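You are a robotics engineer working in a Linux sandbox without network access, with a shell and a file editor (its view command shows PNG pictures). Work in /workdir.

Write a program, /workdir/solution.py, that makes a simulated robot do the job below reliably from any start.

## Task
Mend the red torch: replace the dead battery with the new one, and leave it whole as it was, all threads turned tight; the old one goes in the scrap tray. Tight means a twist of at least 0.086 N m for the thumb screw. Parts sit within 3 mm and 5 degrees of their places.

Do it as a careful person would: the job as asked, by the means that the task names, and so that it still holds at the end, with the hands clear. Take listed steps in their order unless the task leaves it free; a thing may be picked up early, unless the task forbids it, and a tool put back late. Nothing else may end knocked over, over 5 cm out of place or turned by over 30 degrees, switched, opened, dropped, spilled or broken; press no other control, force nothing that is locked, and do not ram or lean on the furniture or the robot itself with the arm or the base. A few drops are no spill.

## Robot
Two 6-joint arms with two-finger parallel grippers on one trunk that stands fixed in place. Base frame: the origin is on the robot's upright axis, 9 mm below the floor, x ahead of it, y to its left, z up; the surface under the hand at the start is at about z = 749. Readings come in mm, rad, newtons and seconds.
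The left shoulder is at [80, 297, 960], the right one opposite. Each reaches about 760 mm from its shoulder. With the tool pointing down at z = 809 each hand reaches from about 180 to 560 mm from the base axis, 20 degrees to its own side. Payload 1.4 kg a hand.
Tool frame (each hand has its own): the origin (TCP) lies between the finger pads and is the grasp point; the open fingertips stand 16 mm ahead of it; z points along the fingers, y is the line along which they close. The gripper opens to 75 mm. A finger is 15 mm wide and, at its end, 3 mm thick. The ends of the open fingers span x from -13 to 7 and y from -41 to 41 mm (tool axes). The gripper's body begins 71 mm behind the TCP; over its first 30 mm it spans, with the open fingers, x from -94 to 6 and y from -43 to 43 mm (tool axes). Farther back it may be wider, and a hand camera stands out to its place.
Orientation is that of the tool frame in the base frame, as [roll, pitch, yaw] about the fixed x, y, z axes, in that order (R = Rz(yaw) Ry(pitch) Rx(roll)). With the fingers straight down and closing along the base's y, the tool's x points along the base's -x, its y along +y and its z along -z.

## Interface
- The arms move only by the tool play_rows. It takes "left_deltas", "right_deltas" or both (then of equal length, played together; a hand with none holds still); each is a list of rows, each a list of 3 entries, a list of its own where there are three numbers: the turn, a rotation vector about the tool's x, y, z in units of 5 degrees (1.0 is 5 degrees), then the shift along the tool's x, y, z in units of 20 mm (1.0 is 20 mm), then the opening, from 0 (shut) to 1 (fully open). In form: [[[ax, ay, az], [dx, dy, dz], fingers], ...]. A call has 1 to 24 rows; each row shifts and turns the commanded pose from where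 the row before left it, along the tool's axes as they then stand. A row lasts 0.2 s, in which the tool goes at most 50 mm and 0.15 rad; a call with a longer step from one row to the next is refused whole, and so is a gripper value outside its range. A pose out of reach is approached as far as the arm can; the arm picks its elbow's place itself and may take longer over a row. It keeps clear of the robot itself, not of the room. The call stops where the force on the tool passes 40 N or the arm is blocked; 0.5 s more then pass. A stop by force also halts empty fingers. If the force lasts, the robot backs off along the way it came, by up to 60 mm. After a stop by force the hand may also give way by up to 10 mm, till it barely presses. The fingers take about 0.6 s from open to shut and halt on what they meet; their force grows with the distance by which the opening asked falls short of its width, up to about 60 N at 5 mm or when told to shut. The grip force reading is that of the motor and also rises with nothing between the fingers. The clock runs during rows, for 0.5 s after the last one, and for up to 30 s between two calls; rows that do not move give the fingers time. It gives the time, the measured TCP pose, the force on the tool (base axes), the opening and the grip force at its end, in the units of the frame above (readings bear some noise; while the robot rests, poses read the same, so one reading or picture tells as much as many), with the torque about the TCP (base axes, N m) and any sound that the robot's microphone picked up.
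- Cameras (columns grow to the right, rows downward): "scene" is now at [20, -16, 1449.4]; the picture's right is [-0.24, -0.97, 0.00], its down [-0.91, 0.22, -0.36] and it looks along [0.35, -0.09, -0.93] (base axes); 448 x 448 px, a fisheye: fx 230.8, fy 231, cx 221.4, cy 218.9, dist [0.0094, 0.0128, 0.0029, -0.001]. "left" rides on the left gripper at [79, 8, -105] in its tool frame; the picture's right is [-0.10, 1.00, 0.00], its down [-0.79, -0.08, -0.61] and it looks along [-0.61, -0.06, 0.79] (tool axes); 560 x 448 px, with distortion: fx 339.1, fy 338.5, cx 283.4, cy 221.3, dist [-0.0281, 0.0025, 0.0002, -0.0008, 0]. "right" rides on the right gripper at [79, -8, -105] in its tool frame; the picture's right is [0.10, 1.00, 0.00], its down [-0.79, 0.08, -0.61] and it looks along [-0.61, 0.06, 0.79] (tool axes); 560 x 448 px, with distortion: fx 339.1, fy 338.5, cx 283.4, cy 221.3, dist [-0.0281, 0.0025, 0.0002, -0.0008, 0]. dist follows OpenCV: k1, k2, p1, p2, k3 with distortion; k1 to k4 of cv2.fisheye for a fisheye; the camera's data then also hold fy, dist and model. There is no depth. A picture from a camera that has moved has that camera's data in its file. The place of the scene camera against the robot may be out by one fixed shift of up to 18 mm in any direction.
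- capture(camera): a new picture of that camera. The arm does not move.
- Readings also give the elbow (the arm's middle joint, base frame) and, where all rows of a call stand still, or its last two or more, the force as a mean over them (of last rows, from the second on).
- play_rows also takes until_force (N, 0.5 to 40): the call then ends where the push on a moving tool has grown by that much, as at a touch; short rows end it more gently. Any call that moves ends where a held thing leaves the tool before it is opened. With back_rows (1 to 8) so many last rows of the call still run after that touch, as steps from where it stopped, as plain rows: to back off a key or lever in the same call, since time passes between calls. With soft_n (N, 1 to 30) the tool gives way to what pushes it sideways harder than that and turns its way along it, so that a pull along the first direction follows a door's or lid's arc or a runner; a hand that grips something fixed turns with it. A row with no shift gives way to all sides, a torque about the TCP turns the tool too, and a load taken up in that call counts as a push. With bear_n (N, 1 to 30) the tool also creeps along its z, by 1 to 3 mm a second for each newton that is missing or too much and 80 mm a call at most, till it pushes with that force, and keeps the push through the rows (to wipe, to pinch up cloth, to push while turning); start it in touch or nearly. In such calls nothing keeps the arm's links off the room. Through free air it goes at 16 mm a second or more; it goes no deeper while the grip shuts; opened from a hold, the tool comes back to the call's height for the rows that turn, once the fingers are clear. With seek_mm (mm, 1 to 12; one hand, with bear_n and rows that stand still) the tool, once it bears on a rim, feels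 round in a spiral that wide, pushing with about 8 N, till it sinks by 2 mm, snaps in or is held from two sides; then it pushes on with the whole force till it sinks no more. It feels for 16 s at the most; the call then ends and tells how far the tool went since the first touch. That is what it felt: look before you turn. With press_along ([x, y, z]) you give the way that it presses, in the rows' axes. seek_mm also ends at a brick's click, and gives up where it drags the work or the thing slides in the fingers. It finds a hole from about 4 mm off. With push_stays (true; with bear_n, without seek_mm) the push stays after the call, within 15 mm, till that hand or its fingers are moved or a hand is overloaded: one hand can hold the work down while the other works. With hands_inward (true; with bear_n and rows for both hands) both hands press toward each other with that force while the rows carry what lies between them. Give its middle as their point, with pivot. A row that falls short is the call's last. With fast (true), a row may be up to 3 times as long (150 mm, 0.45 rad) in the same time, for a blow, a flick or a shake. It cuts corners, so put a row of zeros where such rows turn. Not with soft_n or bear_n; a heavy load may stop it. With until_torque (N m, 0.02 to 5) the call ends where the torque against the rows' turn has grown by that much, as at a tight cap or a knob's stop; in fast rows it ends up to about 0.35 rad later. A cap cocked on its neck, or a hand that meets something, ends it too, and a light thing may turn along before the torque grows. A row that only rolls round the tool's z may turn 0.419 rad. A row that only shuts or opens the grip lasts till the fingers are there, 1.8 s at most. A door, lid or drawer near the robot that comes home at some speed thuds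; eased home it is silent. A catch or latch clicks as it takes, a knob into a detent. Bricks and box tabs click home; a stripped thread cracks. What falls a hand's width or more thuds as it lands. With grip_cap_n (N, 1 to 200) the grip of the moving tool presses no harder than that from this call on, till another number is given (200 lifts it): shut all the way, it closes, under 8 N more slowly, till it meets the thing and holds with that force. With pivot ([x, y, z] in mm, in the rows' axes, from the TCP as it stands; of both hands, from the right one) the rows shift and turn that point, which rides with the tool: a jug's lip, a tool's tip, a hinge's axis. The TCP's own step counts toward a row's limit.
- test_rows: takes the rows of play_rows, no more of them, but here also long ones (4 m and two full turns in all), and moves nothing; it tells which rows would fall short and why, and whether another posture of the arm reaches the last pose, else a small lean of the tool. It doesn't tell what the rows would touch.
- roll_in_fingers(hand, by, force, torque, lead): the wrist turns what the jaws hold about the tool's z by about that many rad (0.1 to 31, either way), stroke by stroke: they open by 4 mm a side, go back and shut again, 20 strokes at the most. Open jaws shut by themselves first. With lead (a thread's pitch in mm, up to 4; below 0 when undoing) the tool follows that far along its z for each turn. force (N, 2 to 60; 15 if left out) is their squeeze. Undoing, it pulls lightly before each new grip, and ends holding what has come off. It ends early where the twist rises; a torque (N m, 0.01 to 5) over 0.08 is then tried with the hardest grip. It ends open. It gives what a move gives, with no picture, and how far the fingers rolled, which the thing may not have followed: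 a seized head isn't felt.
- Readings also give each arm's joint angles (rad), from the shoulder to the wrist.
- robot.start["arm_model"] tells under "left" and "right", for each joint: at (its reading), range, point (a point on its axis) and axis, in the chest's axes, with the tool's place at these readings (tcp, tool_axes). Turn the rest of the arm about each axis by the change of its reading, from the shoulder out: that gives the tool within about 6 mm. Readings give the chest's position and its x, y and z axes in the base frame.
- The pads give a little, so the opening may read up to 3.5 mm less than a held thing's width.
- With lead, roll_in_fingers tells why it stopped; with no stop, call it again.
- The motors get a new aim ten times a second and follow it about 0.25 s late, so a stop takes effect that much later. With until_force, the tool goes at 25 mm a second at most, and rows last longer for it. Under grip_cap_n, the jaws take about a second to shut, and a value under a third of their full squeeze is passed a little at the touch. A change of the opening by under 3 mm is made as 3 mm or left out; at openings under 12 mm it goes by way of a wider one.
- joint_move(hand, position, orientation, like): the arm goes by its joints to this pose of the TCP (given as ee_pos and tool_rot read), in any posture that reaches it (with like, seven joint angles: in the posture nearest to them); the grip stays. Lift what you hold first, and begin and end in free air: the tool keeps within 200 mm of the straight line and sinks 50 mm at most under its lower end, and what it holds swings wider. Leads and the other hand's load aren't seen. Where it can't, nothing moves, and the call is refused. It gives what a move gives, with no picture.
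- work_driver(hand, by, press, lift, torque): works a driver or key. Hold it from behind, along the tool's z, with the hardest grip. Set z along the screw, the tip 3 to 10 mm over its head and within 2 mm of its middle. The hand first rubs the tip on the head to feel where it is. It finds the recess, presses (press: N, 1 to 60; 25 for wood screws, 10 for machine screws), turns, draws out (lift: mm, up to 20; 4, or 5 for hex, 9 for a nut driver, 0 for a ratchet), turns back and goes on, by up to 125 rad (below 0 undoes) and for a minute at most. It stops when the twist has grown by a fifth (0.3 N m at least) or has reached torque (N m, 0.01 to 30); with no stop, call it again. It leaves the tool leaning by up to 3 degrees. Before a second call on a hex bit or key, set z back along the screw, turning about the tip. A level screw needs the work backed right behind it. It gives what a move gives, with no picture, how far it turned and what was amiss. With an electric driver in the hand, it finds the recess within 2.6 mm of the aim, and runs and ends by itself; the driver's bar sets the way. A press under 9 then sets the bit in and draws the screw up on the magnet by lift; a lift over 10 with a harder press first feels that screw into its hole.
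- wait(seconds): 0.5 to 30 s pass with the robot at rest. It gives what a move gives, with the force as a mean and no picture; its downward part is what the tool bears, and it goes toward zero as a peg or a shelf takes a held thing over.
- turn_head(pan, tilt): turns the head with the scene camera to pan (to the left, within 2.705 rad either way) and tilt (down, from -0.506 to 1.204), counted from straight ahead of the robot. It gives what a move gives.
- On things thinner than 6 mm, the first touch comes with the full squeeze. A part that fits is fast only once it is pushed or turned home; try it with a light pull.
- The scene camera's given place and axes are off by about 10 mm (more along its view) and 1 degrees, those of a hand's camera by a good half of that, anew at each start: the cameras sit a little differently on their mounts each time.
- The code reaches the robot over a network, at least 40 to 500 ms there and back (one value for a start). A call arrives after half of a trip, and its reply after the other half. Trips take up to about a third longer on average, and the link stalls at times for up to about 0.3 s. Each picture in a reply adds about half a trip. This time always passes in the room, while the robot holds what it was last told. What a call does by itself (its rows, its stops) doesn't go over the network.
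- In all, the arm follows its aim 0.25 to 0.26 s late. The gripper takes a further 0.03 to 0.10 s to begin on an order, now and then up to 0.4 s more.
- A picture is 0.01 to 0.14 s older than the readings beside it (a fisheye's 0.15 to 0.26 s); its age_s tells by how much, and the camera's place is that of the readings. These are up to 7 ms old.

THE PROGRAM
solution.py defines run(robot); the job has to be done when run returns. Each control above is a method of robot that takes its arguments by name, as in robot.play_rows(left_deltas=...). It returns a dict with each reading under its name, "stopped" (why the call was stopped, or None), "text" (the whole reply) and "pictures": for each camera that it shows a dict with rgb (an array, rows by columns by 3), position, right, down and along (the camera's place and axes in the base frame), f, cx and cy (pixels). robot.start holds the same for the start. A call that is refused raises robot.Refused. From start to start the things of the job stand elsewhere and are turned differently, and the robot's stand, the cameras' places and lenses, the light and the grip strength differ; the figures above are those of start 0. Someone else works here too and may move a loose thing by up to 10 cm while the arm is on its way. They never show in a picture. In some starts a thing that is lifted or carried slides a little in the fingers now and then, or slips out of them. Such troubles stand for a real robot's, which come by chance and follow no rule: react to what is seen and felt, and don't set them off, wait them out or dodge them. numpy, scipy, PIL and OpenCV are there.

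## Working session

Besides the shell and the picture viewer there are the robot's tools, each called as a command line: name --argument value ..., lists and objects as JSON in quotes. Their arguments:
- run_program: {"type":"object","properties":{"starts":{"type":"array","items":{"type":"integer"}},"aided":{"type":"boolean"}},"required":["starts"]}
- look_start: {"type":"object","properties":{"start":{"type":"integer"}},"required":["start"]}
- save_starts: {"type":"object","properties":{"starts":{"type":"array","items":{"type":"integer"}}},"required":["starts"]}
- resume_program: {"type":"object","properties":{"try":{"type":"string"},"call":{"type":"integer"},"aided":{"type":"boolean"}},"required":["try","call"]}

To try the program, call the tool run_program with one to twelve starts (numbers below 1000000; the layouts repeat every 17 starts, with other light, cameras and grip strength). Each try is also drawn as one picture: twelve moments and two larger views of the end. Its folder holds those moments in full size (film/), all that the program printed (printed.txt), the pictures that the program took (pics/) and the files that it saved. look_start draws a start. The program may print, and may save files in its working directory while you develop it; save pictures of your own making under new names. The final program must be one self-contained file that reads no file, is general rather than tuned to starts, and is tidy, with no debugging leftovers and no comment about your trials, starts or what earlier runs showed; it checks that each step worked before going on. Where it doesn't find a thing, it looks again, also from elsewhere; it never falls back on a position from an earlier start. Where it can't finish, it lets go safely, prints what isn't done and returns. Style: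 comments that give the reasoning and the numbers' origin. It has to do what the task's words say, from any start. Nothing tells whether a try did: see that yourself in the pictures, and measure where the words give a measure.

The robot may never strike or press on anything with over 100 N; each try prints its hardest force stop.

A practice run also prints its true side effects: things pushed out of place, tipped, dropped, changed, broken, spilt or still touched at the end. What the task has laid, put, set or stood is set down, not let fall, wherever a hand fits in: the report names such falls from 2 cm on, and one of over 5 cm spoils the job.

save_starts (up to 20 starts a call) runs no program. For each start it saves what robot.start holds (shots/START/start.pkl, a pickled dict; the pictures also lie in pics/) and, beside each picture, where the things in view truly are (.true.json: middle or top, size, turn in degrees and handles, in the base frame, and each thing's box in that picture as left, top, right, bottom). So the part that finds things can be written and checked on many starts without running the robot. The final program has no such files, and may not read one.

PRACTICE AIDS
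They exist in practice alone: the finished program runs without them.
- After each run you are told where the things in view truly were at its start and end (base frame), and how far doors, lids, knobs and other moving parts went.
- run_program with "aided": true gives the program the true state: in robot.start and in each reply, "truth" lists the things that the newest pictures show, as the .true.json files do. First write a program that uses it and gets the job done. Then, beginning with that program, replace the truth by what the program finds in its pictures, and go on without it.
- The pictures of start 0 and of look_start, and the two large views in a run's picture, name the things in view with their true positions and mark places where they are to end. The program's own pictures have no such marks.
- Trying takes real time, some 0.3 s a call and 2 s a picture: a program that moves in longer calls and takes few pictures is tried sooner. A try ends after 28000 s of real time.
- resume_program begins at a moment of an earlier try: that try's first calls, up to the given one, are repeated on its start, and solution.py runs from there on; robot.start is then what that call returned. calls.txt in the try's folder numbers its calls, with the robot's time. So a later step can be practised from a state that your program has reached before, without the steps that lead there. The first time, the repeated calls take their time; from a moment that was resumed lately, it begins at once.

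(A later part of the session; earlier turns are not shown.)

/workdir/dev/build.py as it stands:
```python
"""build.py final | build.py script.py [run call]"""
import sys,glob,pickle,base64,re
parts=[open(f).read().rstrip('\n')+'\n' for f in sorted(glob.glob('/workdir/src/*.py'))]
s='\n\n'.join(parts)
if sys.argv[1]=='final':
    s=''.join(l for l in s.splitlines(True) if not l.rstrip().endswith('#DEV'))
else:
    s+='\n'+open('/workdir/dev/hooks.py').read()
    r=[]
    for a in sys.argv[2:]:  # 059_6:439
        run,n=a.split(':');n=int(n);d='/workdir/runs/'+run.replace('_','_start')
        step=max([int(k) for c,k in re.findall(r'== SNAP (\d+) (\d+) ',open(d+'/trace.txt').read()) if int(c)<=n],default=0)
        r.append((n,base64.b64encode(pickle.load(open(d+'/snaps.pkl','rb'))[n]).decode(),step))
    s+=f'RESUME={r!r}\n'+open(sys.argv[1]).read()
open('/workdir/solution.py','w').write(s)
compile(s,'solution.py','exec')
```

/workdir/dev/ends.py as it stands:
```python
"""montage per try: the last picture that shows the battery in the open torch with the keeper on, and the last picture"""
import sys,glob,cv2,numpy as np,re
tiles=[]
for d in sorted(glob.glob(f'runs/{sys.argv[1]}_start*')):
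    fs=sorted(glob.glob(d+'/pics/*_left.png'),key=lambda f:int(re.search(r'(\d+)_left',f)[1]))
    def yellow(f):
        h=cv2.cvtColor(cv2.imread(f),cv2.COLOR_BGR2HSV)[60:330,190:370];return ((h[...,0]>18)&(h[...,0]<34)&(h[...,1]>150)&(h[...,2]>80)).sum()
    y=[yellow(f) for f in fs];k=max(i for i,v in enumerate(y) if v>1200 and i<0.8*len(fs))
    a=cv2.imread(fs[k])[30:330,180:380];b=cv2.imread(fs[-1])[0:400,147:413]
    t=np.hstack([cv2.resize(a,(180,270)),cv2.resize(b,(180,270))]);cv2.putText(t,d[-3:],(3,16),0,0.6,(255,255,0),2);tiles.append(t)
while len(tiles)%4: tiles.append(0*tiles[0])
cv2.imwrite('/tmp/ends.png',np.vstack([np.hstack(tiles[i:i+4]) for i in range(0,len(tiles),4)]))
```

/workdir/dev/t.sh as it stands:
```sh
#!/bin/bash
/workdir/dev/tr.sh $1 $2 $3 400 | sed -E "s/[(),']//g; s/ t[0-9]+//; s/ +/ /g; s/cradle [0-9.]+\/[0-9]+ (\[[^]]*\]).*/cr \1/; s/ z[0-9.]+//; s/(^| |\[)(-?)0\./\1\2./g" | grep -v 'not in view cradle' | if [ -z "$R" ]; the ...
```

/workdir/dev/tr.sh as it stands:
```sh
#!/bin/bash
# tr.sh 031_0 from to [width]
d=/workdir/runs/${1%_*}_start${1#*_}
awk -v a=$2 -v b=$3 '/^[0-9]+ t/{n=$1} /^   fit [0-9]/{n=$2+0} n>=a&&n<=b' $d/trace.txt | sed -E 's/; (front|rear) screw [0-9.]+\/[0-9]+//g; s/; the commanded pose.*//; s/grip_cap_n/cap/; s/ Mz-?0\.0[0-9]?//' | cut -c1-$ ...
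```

```bash
cd /workdir; for s in 656 657 658 659 660 661 662 663 664 665 666 667; do echo "== $s: $(grep -c SNAP runs/094_start$s/trace.txt) $(grep 'SNAP' runs/094_start$s/trace.txt | tail -2 | head -1)"; grep -h "Trying" runs/094_start$s/trace.txt; done; python3 dev/ends.py 094
```

```text
== 656: 18 == SNAP 793 17 torch in its cradle as it lay (1504 s)
== 657: 20 == SNAP 731 17 torch in its cradle as it lay (1448 s)
Trying to fit the new battery: the right arm stopped in row 6 (right hand): the held thing left the tool; the commanded pose is now the measured one.
Trying to fit the new battery: the left arm stopped in row 1 (left hand): the held thing left the tool; the commanded pose is now the measured one.
== 658: 19 == SNAP 733 17 torch in its cradle as it lay (1379 s)
Trying to put the dead battery in the scrap tray: something is in the way under the dead battery.
== 659: 18 == SNAP 711 17 torch in its cradle as it lay (1417 s)
== 660: 19 == SNAP 650 17 torch in its cradle as it lay (1341 s)
Trying to fit the new battery: the right arm stopped in row 9 (right hand): the held thing left the tool; the commanded pose is now the measured one.
== 661: 19 == SNAP 843 17 torch in its cradle as it lay (1532 s)
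Trying to snap the keeper on: the keeper doesn't go in.
== 662: 18 == SNAP 665 17 torch in its cradle as it lay (1457 s)
== 663: 18 == SNAP 665 17 torch in its cradle as it lay (1528 s)
== 664: 18 == SNAP 636 17 torch in its cradle as it lay (1320 s)
== 665: 19 == SNAP 734 17 torch in its cradle as it lay (1614 s)
Trying to lift the cover off: the left arm stopped in row 23 (left hand): the held thing left the tool; the commanded pose is now the measured one.
== 666: 18 == SNAP 628 17 torch in its cradle as it lay (1412 s)
== 667: 18 == SNAP 710 17 torch in its cradle as it lay (1370 s)
```

```bash
cd /workdir && dev/t.sh 094_658 283 312 130; echo; dev/t.sh 094_661 405 480 110 | grep -v "^ fit.* cr " | head -110
```

```text
 fit 283r .92 cr [-.5 1.0 1.3 .3 .0 .0]
 fit 283r .98 dead battery .98/225 [-1.2 .4 -.6 -.2 .5 .0]
284 R2 tip[36.8 -170.5 36.7] push[.0 -.0 .1] o74.8 g0 
 fit 285r .74 cr [.4 .0 .6 .1 -.0 -.1]
 fit 285r .98 dead battery .98/155 [.2 .1 -.3 -.2 .4 -.0]
286 R2 tip[36.1 -168.6 17.7] push[-.0 -.2 .6] o74.8 g0 
287 R2 cap=50 tip[35.1 -168.8 17.9] push[.3 -.1 .3] o43.9 g46 
288 R1 tip[34.0 -171.3 34.3] push[.3 -.1 1.0] o43.9 g45 
289 R13 tip[198.2 -128.1 55.4] push[.0 .2 .5] o43.9 g45 
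 fit 290r .98 dead battery .98/202 [-1.0 -.0 .3 -.0 .0 .0]
 fit 291r .57 tray .57/284 [5.3 3.5 -2.3 -.0 .3 1.6]
292 R2 tip[198.7 -123.7 32.5] push[.0 .1 -.9] o43.9 g46 
293 R2 tip[199.6 -124.7 29.6] push[-.6 .5 -3.7] o43.9 g45 
Trying to put the dead battery in the scrap tray: something is in the way under the dead battery.
 > at lower < set_down < scrap
== SNAP 293 trouble 552 s
294 Ljoint_move tip[-327.0 80.0 224.4] push[.1 .0 -.0] o74.8 g0 
295 R5 tip[200.0 -122.6 45.9] push[.0 -.1 -.5] o43.9 g46 
 fit 296r .80 dead battery .80/206 [.2 .0 -.6 .1 .2 .0]
297 R1 tip[198.9 -120.6 63.2] push[-.1 -.2 -.4] o43.9 g46 
298 R10 tip[59.3 -130.3 39.3] push[.1 .1 -.3] o43.9 g45 
 fit 299r .83 cr [-1.1 -.2 1.7 .2 .0 .3]
 fit 299r .84 dead battery .84/204 [.1 .0 -.5 .0 .3 -.0]
300 R1 tip[61.6 -127.9 32.5] push[.1 .3 -1.9] o43.9 g46 
301 R2 tip[59.9 -131.2 17.4] push[-.2 .6 -1.5] o43.9 g46 
302 R1 tip[60.0 -130.4 18.0] push[-.1 .3 -.4] o43.9 g45 
303 R2 tip[60.5 -129.5 16.4] push[-.0 .5 -.0] o57.8 g0 
304 R2 tip[60.8 -127.7 58.2] push[-.0 .3 .7] o57.8 g0 
 fit 305r .88 cr [-.6 .3 .6 .1 -.0 .1]
 fit 305r .75 dead battery .75/231 [-.5 -.9 -.1 -.4 -1.3 -.1]
306 R2 tip[61.7 -127.9 59.0] push[-.0 -.2 .4] o65.6 g0 
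307 R3 tip[61.0 -128.0 107.0] push[.0 -.2 .7] o65.6 g0 
308 Rjoint_move tip[61.3 -128.0 107.4] push[-.0 -.1 .3] o65.6 g0 
 > slid .28
 > plan dead battery right 0 12 0 0 0 43 198 -126 1
309 R7 tip[60.7 -131.8 62.3] push[-.1 -.5 .8] o74.8 g0 
 fit 310r .89 cr [-.4 -.0 .6 .0 .0 .1]
 fit 310r .82 dead battery .82/227 [-.5 -.2 .7 .2 1.0 .2]
311 R2 tip[61.2 -130.1 34.8] push[-.1 -.2 .7] o74.8 g0 
 fit 312r .88 cr [.6 -.5 -.6 -.1 -.0 -.1]
 fit 312r .89 dead battery .89/155 [.0 -.2 -.3 -.3 .1 -.2]

 fit 405l .44 keeper .44/91 [.7 -.0 .5 .0 -.5 .0]
406 L2 tip[-71.3 -.1 72.1] push[-.2 .0 -.6] o21.0 g36 
407 L1 tip[-71.6 .1 71.7] push[.1 .1 -.5] o21.0 g36 
408 L1 tip[-70.5 .4 70.9] push[-.0 .1 -.3] o21.0 g37 
 fit 409l .61 keeper .61/82 [.2 .0 -.1 .0 -.4 -.0]
410 L1 tip[-70.6 .2 70.1] push[-.2 -.0 -.6] o21.0 g37 
411 L1 tip[-70.8 .4 70.0] push[.2 .3 -.8] o21.0 g37 
412 L1 tip[-70.4 -.0 70.1] push[.2 .3 -.8] o21.0 g36 
413 L1 tip[-70.6 .2 70.1] push[.2 .3 -.8] o21.0 g37 
 > hover .7 -.2 13.4 -.3 -.0 .1
414 L3 tip[-69.9 -.2 69.6] push[.3 .1 -3.5] o21.0 g36 
 > down 12.88
415 L24 tip[-70.6 1.1 70.0] push[.0 -.1 -1.3] o21.0 g36 
416 L2 tip[-70.2 .2 69.3] push[.3 .1 -3.4] o21.0 g36 
 > rubbed 12.64
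417 L1 tip[-72.3 1.9 71.0] push[.0 -.3 -.3] o21.0 g36 
418 L1 tip[-72.0 .2 69.8] push[.0 -.3 .1] o21.0 g36 
 fit 419l .65 keeper .65/75 [.1 -.0 -.1 .0 -.3 -.0]
420 L1 tip[-71.6 .9 69.9] push[-.1 -.4 -.5] o21.0 g37 
421 L1 tip[-72.1 1.5 69.8] push[.1 -.2 -.6] o21.0 g37 
422 L1 tip[-71.7 .2 69.6] push[.0 -.2 -.5] o21.0 g36 
423 L1 tip[-71.6 1.2 69.6] push[.1 -.2 -.5] o21.0 g37 
 > hover -.0 1.4 13.0 .2 -.0 -.1
424 L3 tip[-71.2 -.0 69.0] push[.5 .1 -3.4] o21.0 g37 
 > down 12.32
425 L24 tip[-71.0 .8 70.1] push[.0 -.2 -1.5] o21.0 g36 
426 L2 tip[-71.2 .2 68.9] push[.3 .0 -3.2] o21.0 g37 
 > rubbed 12.26
 fit 427l .69 keeper .69/76 [.1 .0 -.3 .0 -.5 .0]
428 L1 tip[-71.8 .3 70.0] push[-.1 -.2 -.6] o21.0 g37 
429 L1 tip[-71.6 .7 70.0] push[-.1 -.3 -.5] o21.0 g36 
430 L1 tip[-71.4 .4 69.9] push[-.1 -.3 -.5] o21.0 g36 
431 L1 tip[-71.5 .7 69.7] push[.3 .1 -.6] o21.0 g36 
 > hover .2 .8 12.8 -.2 .1 -.0
432 L3 tip[-71.2 -.2 68.8] push[.3 .2 -3.2] o21.0 g36 
 > down 11.93
433 L24 tip[-71.2 -.2 69.6] push[-.1 -.0 -1.4] o21.0 g36 
434 L2 tip[-71.1 -.4 69.3] push[.0 .2 -3.2] o21.0 g37 
 > rubbed 12.43
435 L1 tip[-73.6 -2.0 65.3] push[.3 .1 1.7] o21.0 g36 
436 L1 tip[-73.7 -1.4 65.5] push[.2 .2 1.7] o21.0 g36 
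437 L1 tip[-73.0 -1.6 65.8] push[.2 .2 1.6] o21.0 g36 
438 L1 tip[-73.3 -.3 65.6] push[.3 .1 1.6] o21.0 g37 
 fit 439l .87 keeper .87/69 [-.1 .0 -.1 -.0 -1.3 .0]
440 L1 tip[-73.4 -1.8 66.8] push[-.4 .1 .9] o21.0 g37 
441 L1 tip[-73.3 -1.3 67.8] push[.2 .3 .2] o21.0 g37 
442 L1 tip[-72.2 -.8 68.5] push[.3 .1 -.2] o21.0 g36 
443 L1 tip[-72.6 -1.4 66.6] push[.1 .0 .6] o21.0 g37 
 > hover -.8 -1.3 9.7 .0 .3 .1
444 L3 tip[-72.8 .4 64.0] push[.3 .2 -1.3] o21.0 g36 
 > down 7.07
445 L24 tip[-72.1 -.5 64.6] push[.0 .1 -1.3] o21.0 g37 
446 L1 tip[-72.2 .0 64.2] push[.2 .1 -1.4] o21.0 g36 
 > rubbed 7.24
447 L1 tip[-72.1 -1.0 67.1] push[-.2 -.0 1.3] o21.0 g37 
448 L1 tip[-72.4 .7 67.5] push[-.1 .1 1.1] o21.0 g36 
449 L1 tip[-71.7 -.6 69.3] push[-.0 -.0 .4] o21.0 g37 
450 L1 tip[-71.3 .3 70.0] push[-.0 .2 .1] o21.0 g36 
 fit 451l .66 keeper .66/76 [.5 .0 -.7 .0 -1.2 -.0]
452 L1 tip[-67.5 .2 72.9] push[-.6 -.0 -1.2] o21.0 g37 
453 L1 tip[-71.3 1.6 70.5] push[-.2 -.2 -.4] o21.0 g36 
454 L1 tip[-70.2 -.7 70.9] push[-.2 -.1 -.6] o21.0 g36 
455 L1 tip[-70.3 .1 70.2] push[-.1 .2 -.4] o21.0 g36 
 > hover 1.0 .1 12.6 -.2 -.3 .1
456 L3 tip[-69.2 -1.1 68.6] push[.1 .2 -2.8] o21.0 g36 
 > down 11.02
457 L24 tip[-68.9 -.2 69.3] push[-.3 .0 -1.4] o21.0 g36 
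458 L2 tip[-68.4 .2 68.6] push[.0 .1 -2.8] o21.0 g36 
 > rubbed 10.99
Trying to snap the keeper on: the keeper doesnt go in.
 > at enter < bring_in < lay_in < fit_keeper
== SNAP 458 trouble 779 s
459 L4 tip[-68.0 .1 82.3] push[-.0 -.1 .5] o21.0 g36 
 fit 460l .82 keeper .82/88 [.3 .0 -.6 .0 -.9 -.0]
461 L5 tip[-75.2 -92.3 27.1] push[-.2 .1 -.6] o21.0 g36 
 fit 462l .97 keeper .97/94 [.5 .0 -.7 .0 -.9 -.0]
463 L1 tip[-79.5 -90.2 12.2] push[.2 -.1 .6] o21.0 g36 
464 L2 tip[-76.0 -90.7 8.2] push[-.1 -.0 -2.6] o21.0 g36 
465 L1 tip[-76.9 -91.2 8.7] push[.3 .0 -.3] o21.0 g36 
466 L2 tip[-74.8 -90.7 8.1] push[.0 -.1 -.1] o34.9 g0 
467 L2 tip[-74.3 -90.6 53.4] push[-.0 -.0 -.1] o34.9 g0 
 fit 468l .76 keeper .76/111 [.4 .7 -.8 -.2 1.1 .2]
469 L2 tip[-73.2 -90.4 53.2] push[-.2 -.1 .0] o43.0 g0 
470 L3 tip[-73.2 -89.2 103.2] push[.0 -.1 -.0] o43.0 g0 
471 Ljoint_move tip[-73.3 -90.1 104.2] push[.1 .0 -.4] o43.0 g0 
472 Rjoint_move tip[159.0 -484.5 225.4] push[-.1 .1 -.2] o75.0 g0 
 > slid 3.19
 > plan keeper left 0 0 0 0 0 34 -74 1 -0
473 L6 tip[-71.0 -90.4 47.1] push[.6 .1 -1.2] o46.0 g0 
 fit 474l .75 keeper .75/116 [.2 -.1 -.0 .0 .0 -.1]
475 L2 tip[-70.1 -91.1 19.6] push[.4 .1 -1.3] o46.0 g0 
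 fit 476l .89 keeper .89/134 [-.2 -.2 -.4 -.3 .1 -.1]
477 L1 tip[-72.7 -90.1 16.8] push[.1 -.0 -.1] o46.0 g0 
478 L2 tip[-74.2 -91.8 3.7] push[.2 -.0 .1] o46.0 g0 
479 L1 tip[-71.6 -90.3 5.2] push[-.0 -.1 -.5] o46.0 g0 
480 L1 tip[-73.5 -90.9 4.3] push[.0 .1 -.1] o46.0 g0 
```

View /tmp/ends.png

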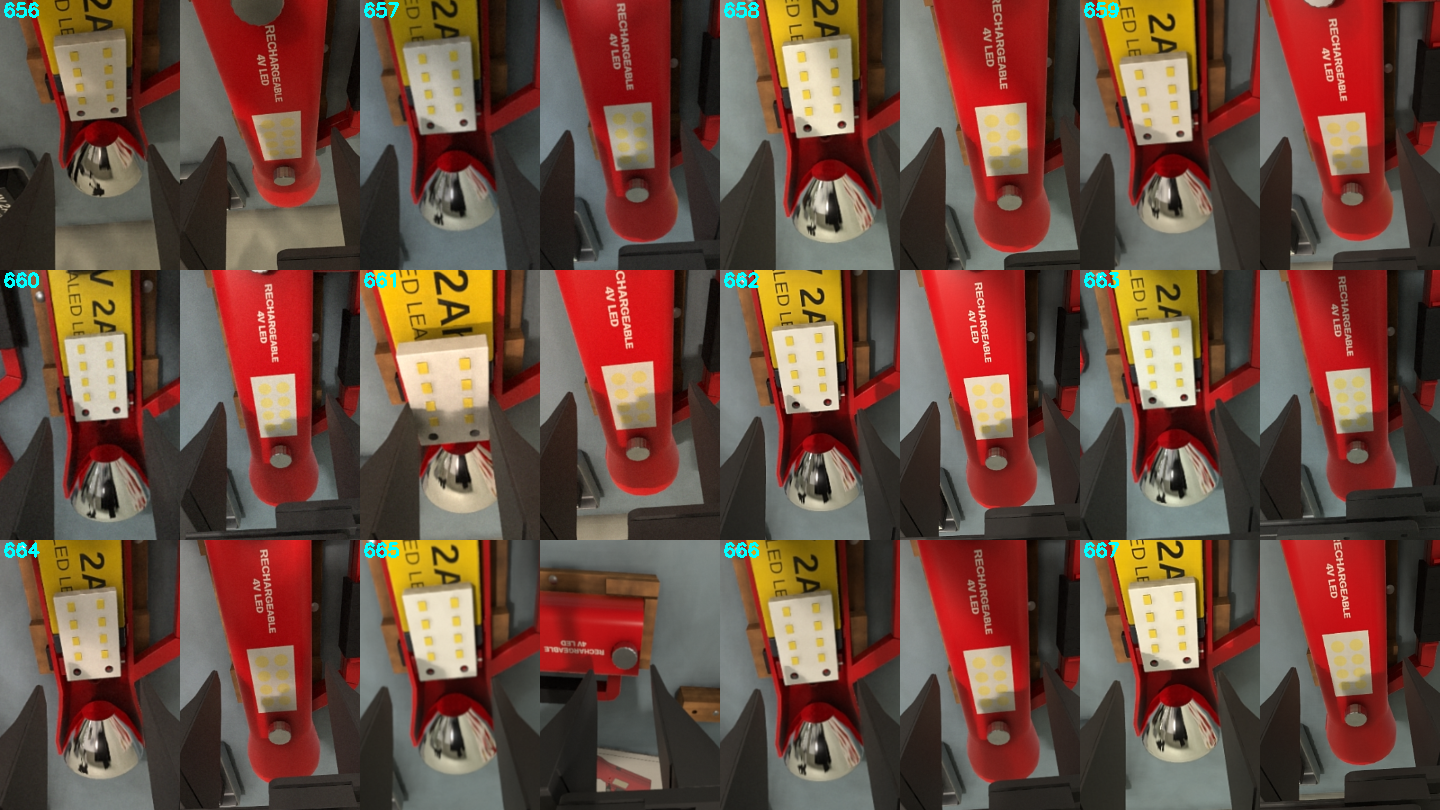

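```bash
cd /workdir && python3 dev/build.py final && python3 dev/lint.py; cmp solution.py old/solution_093.py && echo same; grep -n -i -E "dev_|#DEV|truth|open\(|pickle|start [0-9]|\brun [0-9]|trial|earlier run|practice|debug|todo" solution.py; sed -n 1,45p solution.py; awk 'length>120' solution.py | wc -l
```

```text
unused top {'run'}
undefined set()
unused attr set()
2628 lines
same
1621:    here, jaws = here @ inv(posture), round(part.width + 10) if snug or seated else wide_open(part)
1692:def wide_open(part):
"""Mends the red torch: takes it apart, swaps its battery and puts it together again.

The torch lies loose in a cradle. From the top down it consists of two thumb screws, the cover
(clipped to the body at the handle), the side lamp on two pegs, a keeper snapped onto a third peg,
and the battery. The parts come off in that order and go back in the opposite one.

The parts fit with about a millimetre of play, while the arms' readings are off by several
millimetres and degrees. So models of the things are fitted to the hand cameras' pictures, and one
filter keeps both the things' poses and the arms' errors. The arms' joints are soft and there is no
force sensor, so forces are set and measured by how far those springs are wound up.

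Each step checks its result by sight, sound or the jaws' opening. If it has failed, the hands are
emptied, what has fallen or been moved is searched for, and the step is begun again.
"""

import contextlib
import functools
import itertools
import re
from typing import NamedTuple

import cv2
import numpy as np
from scipy.optimize import lsq_linear
from scipy.spatial import ConvexHull, KDTree
from scipy.spatial.transform import Rotation

# ---------------------------------------------------------------------------------------------
# Poses are 4 x 4 matrices, lengths are mm, angles are degrees unless a name says otherwise.
# ---------------------------------------------------------------------------------------------

DEG = np.pi / 180
UP = np.array([0.0, 0.0, 1.0])


def shift(x=0.0, y=0.0, z=0.0):
    T = np.eye(4)
    T[:3, 3] = x, y, z
    return T


def turn(axis, degrees):
    i, j = {"x": (1, 2), "y": (2, 0), "z": (0, 1)}[axis]
    T = np.eye(4)
    T[i, i] = T[j, j] = np.cos(degrees * DEG)
0
```

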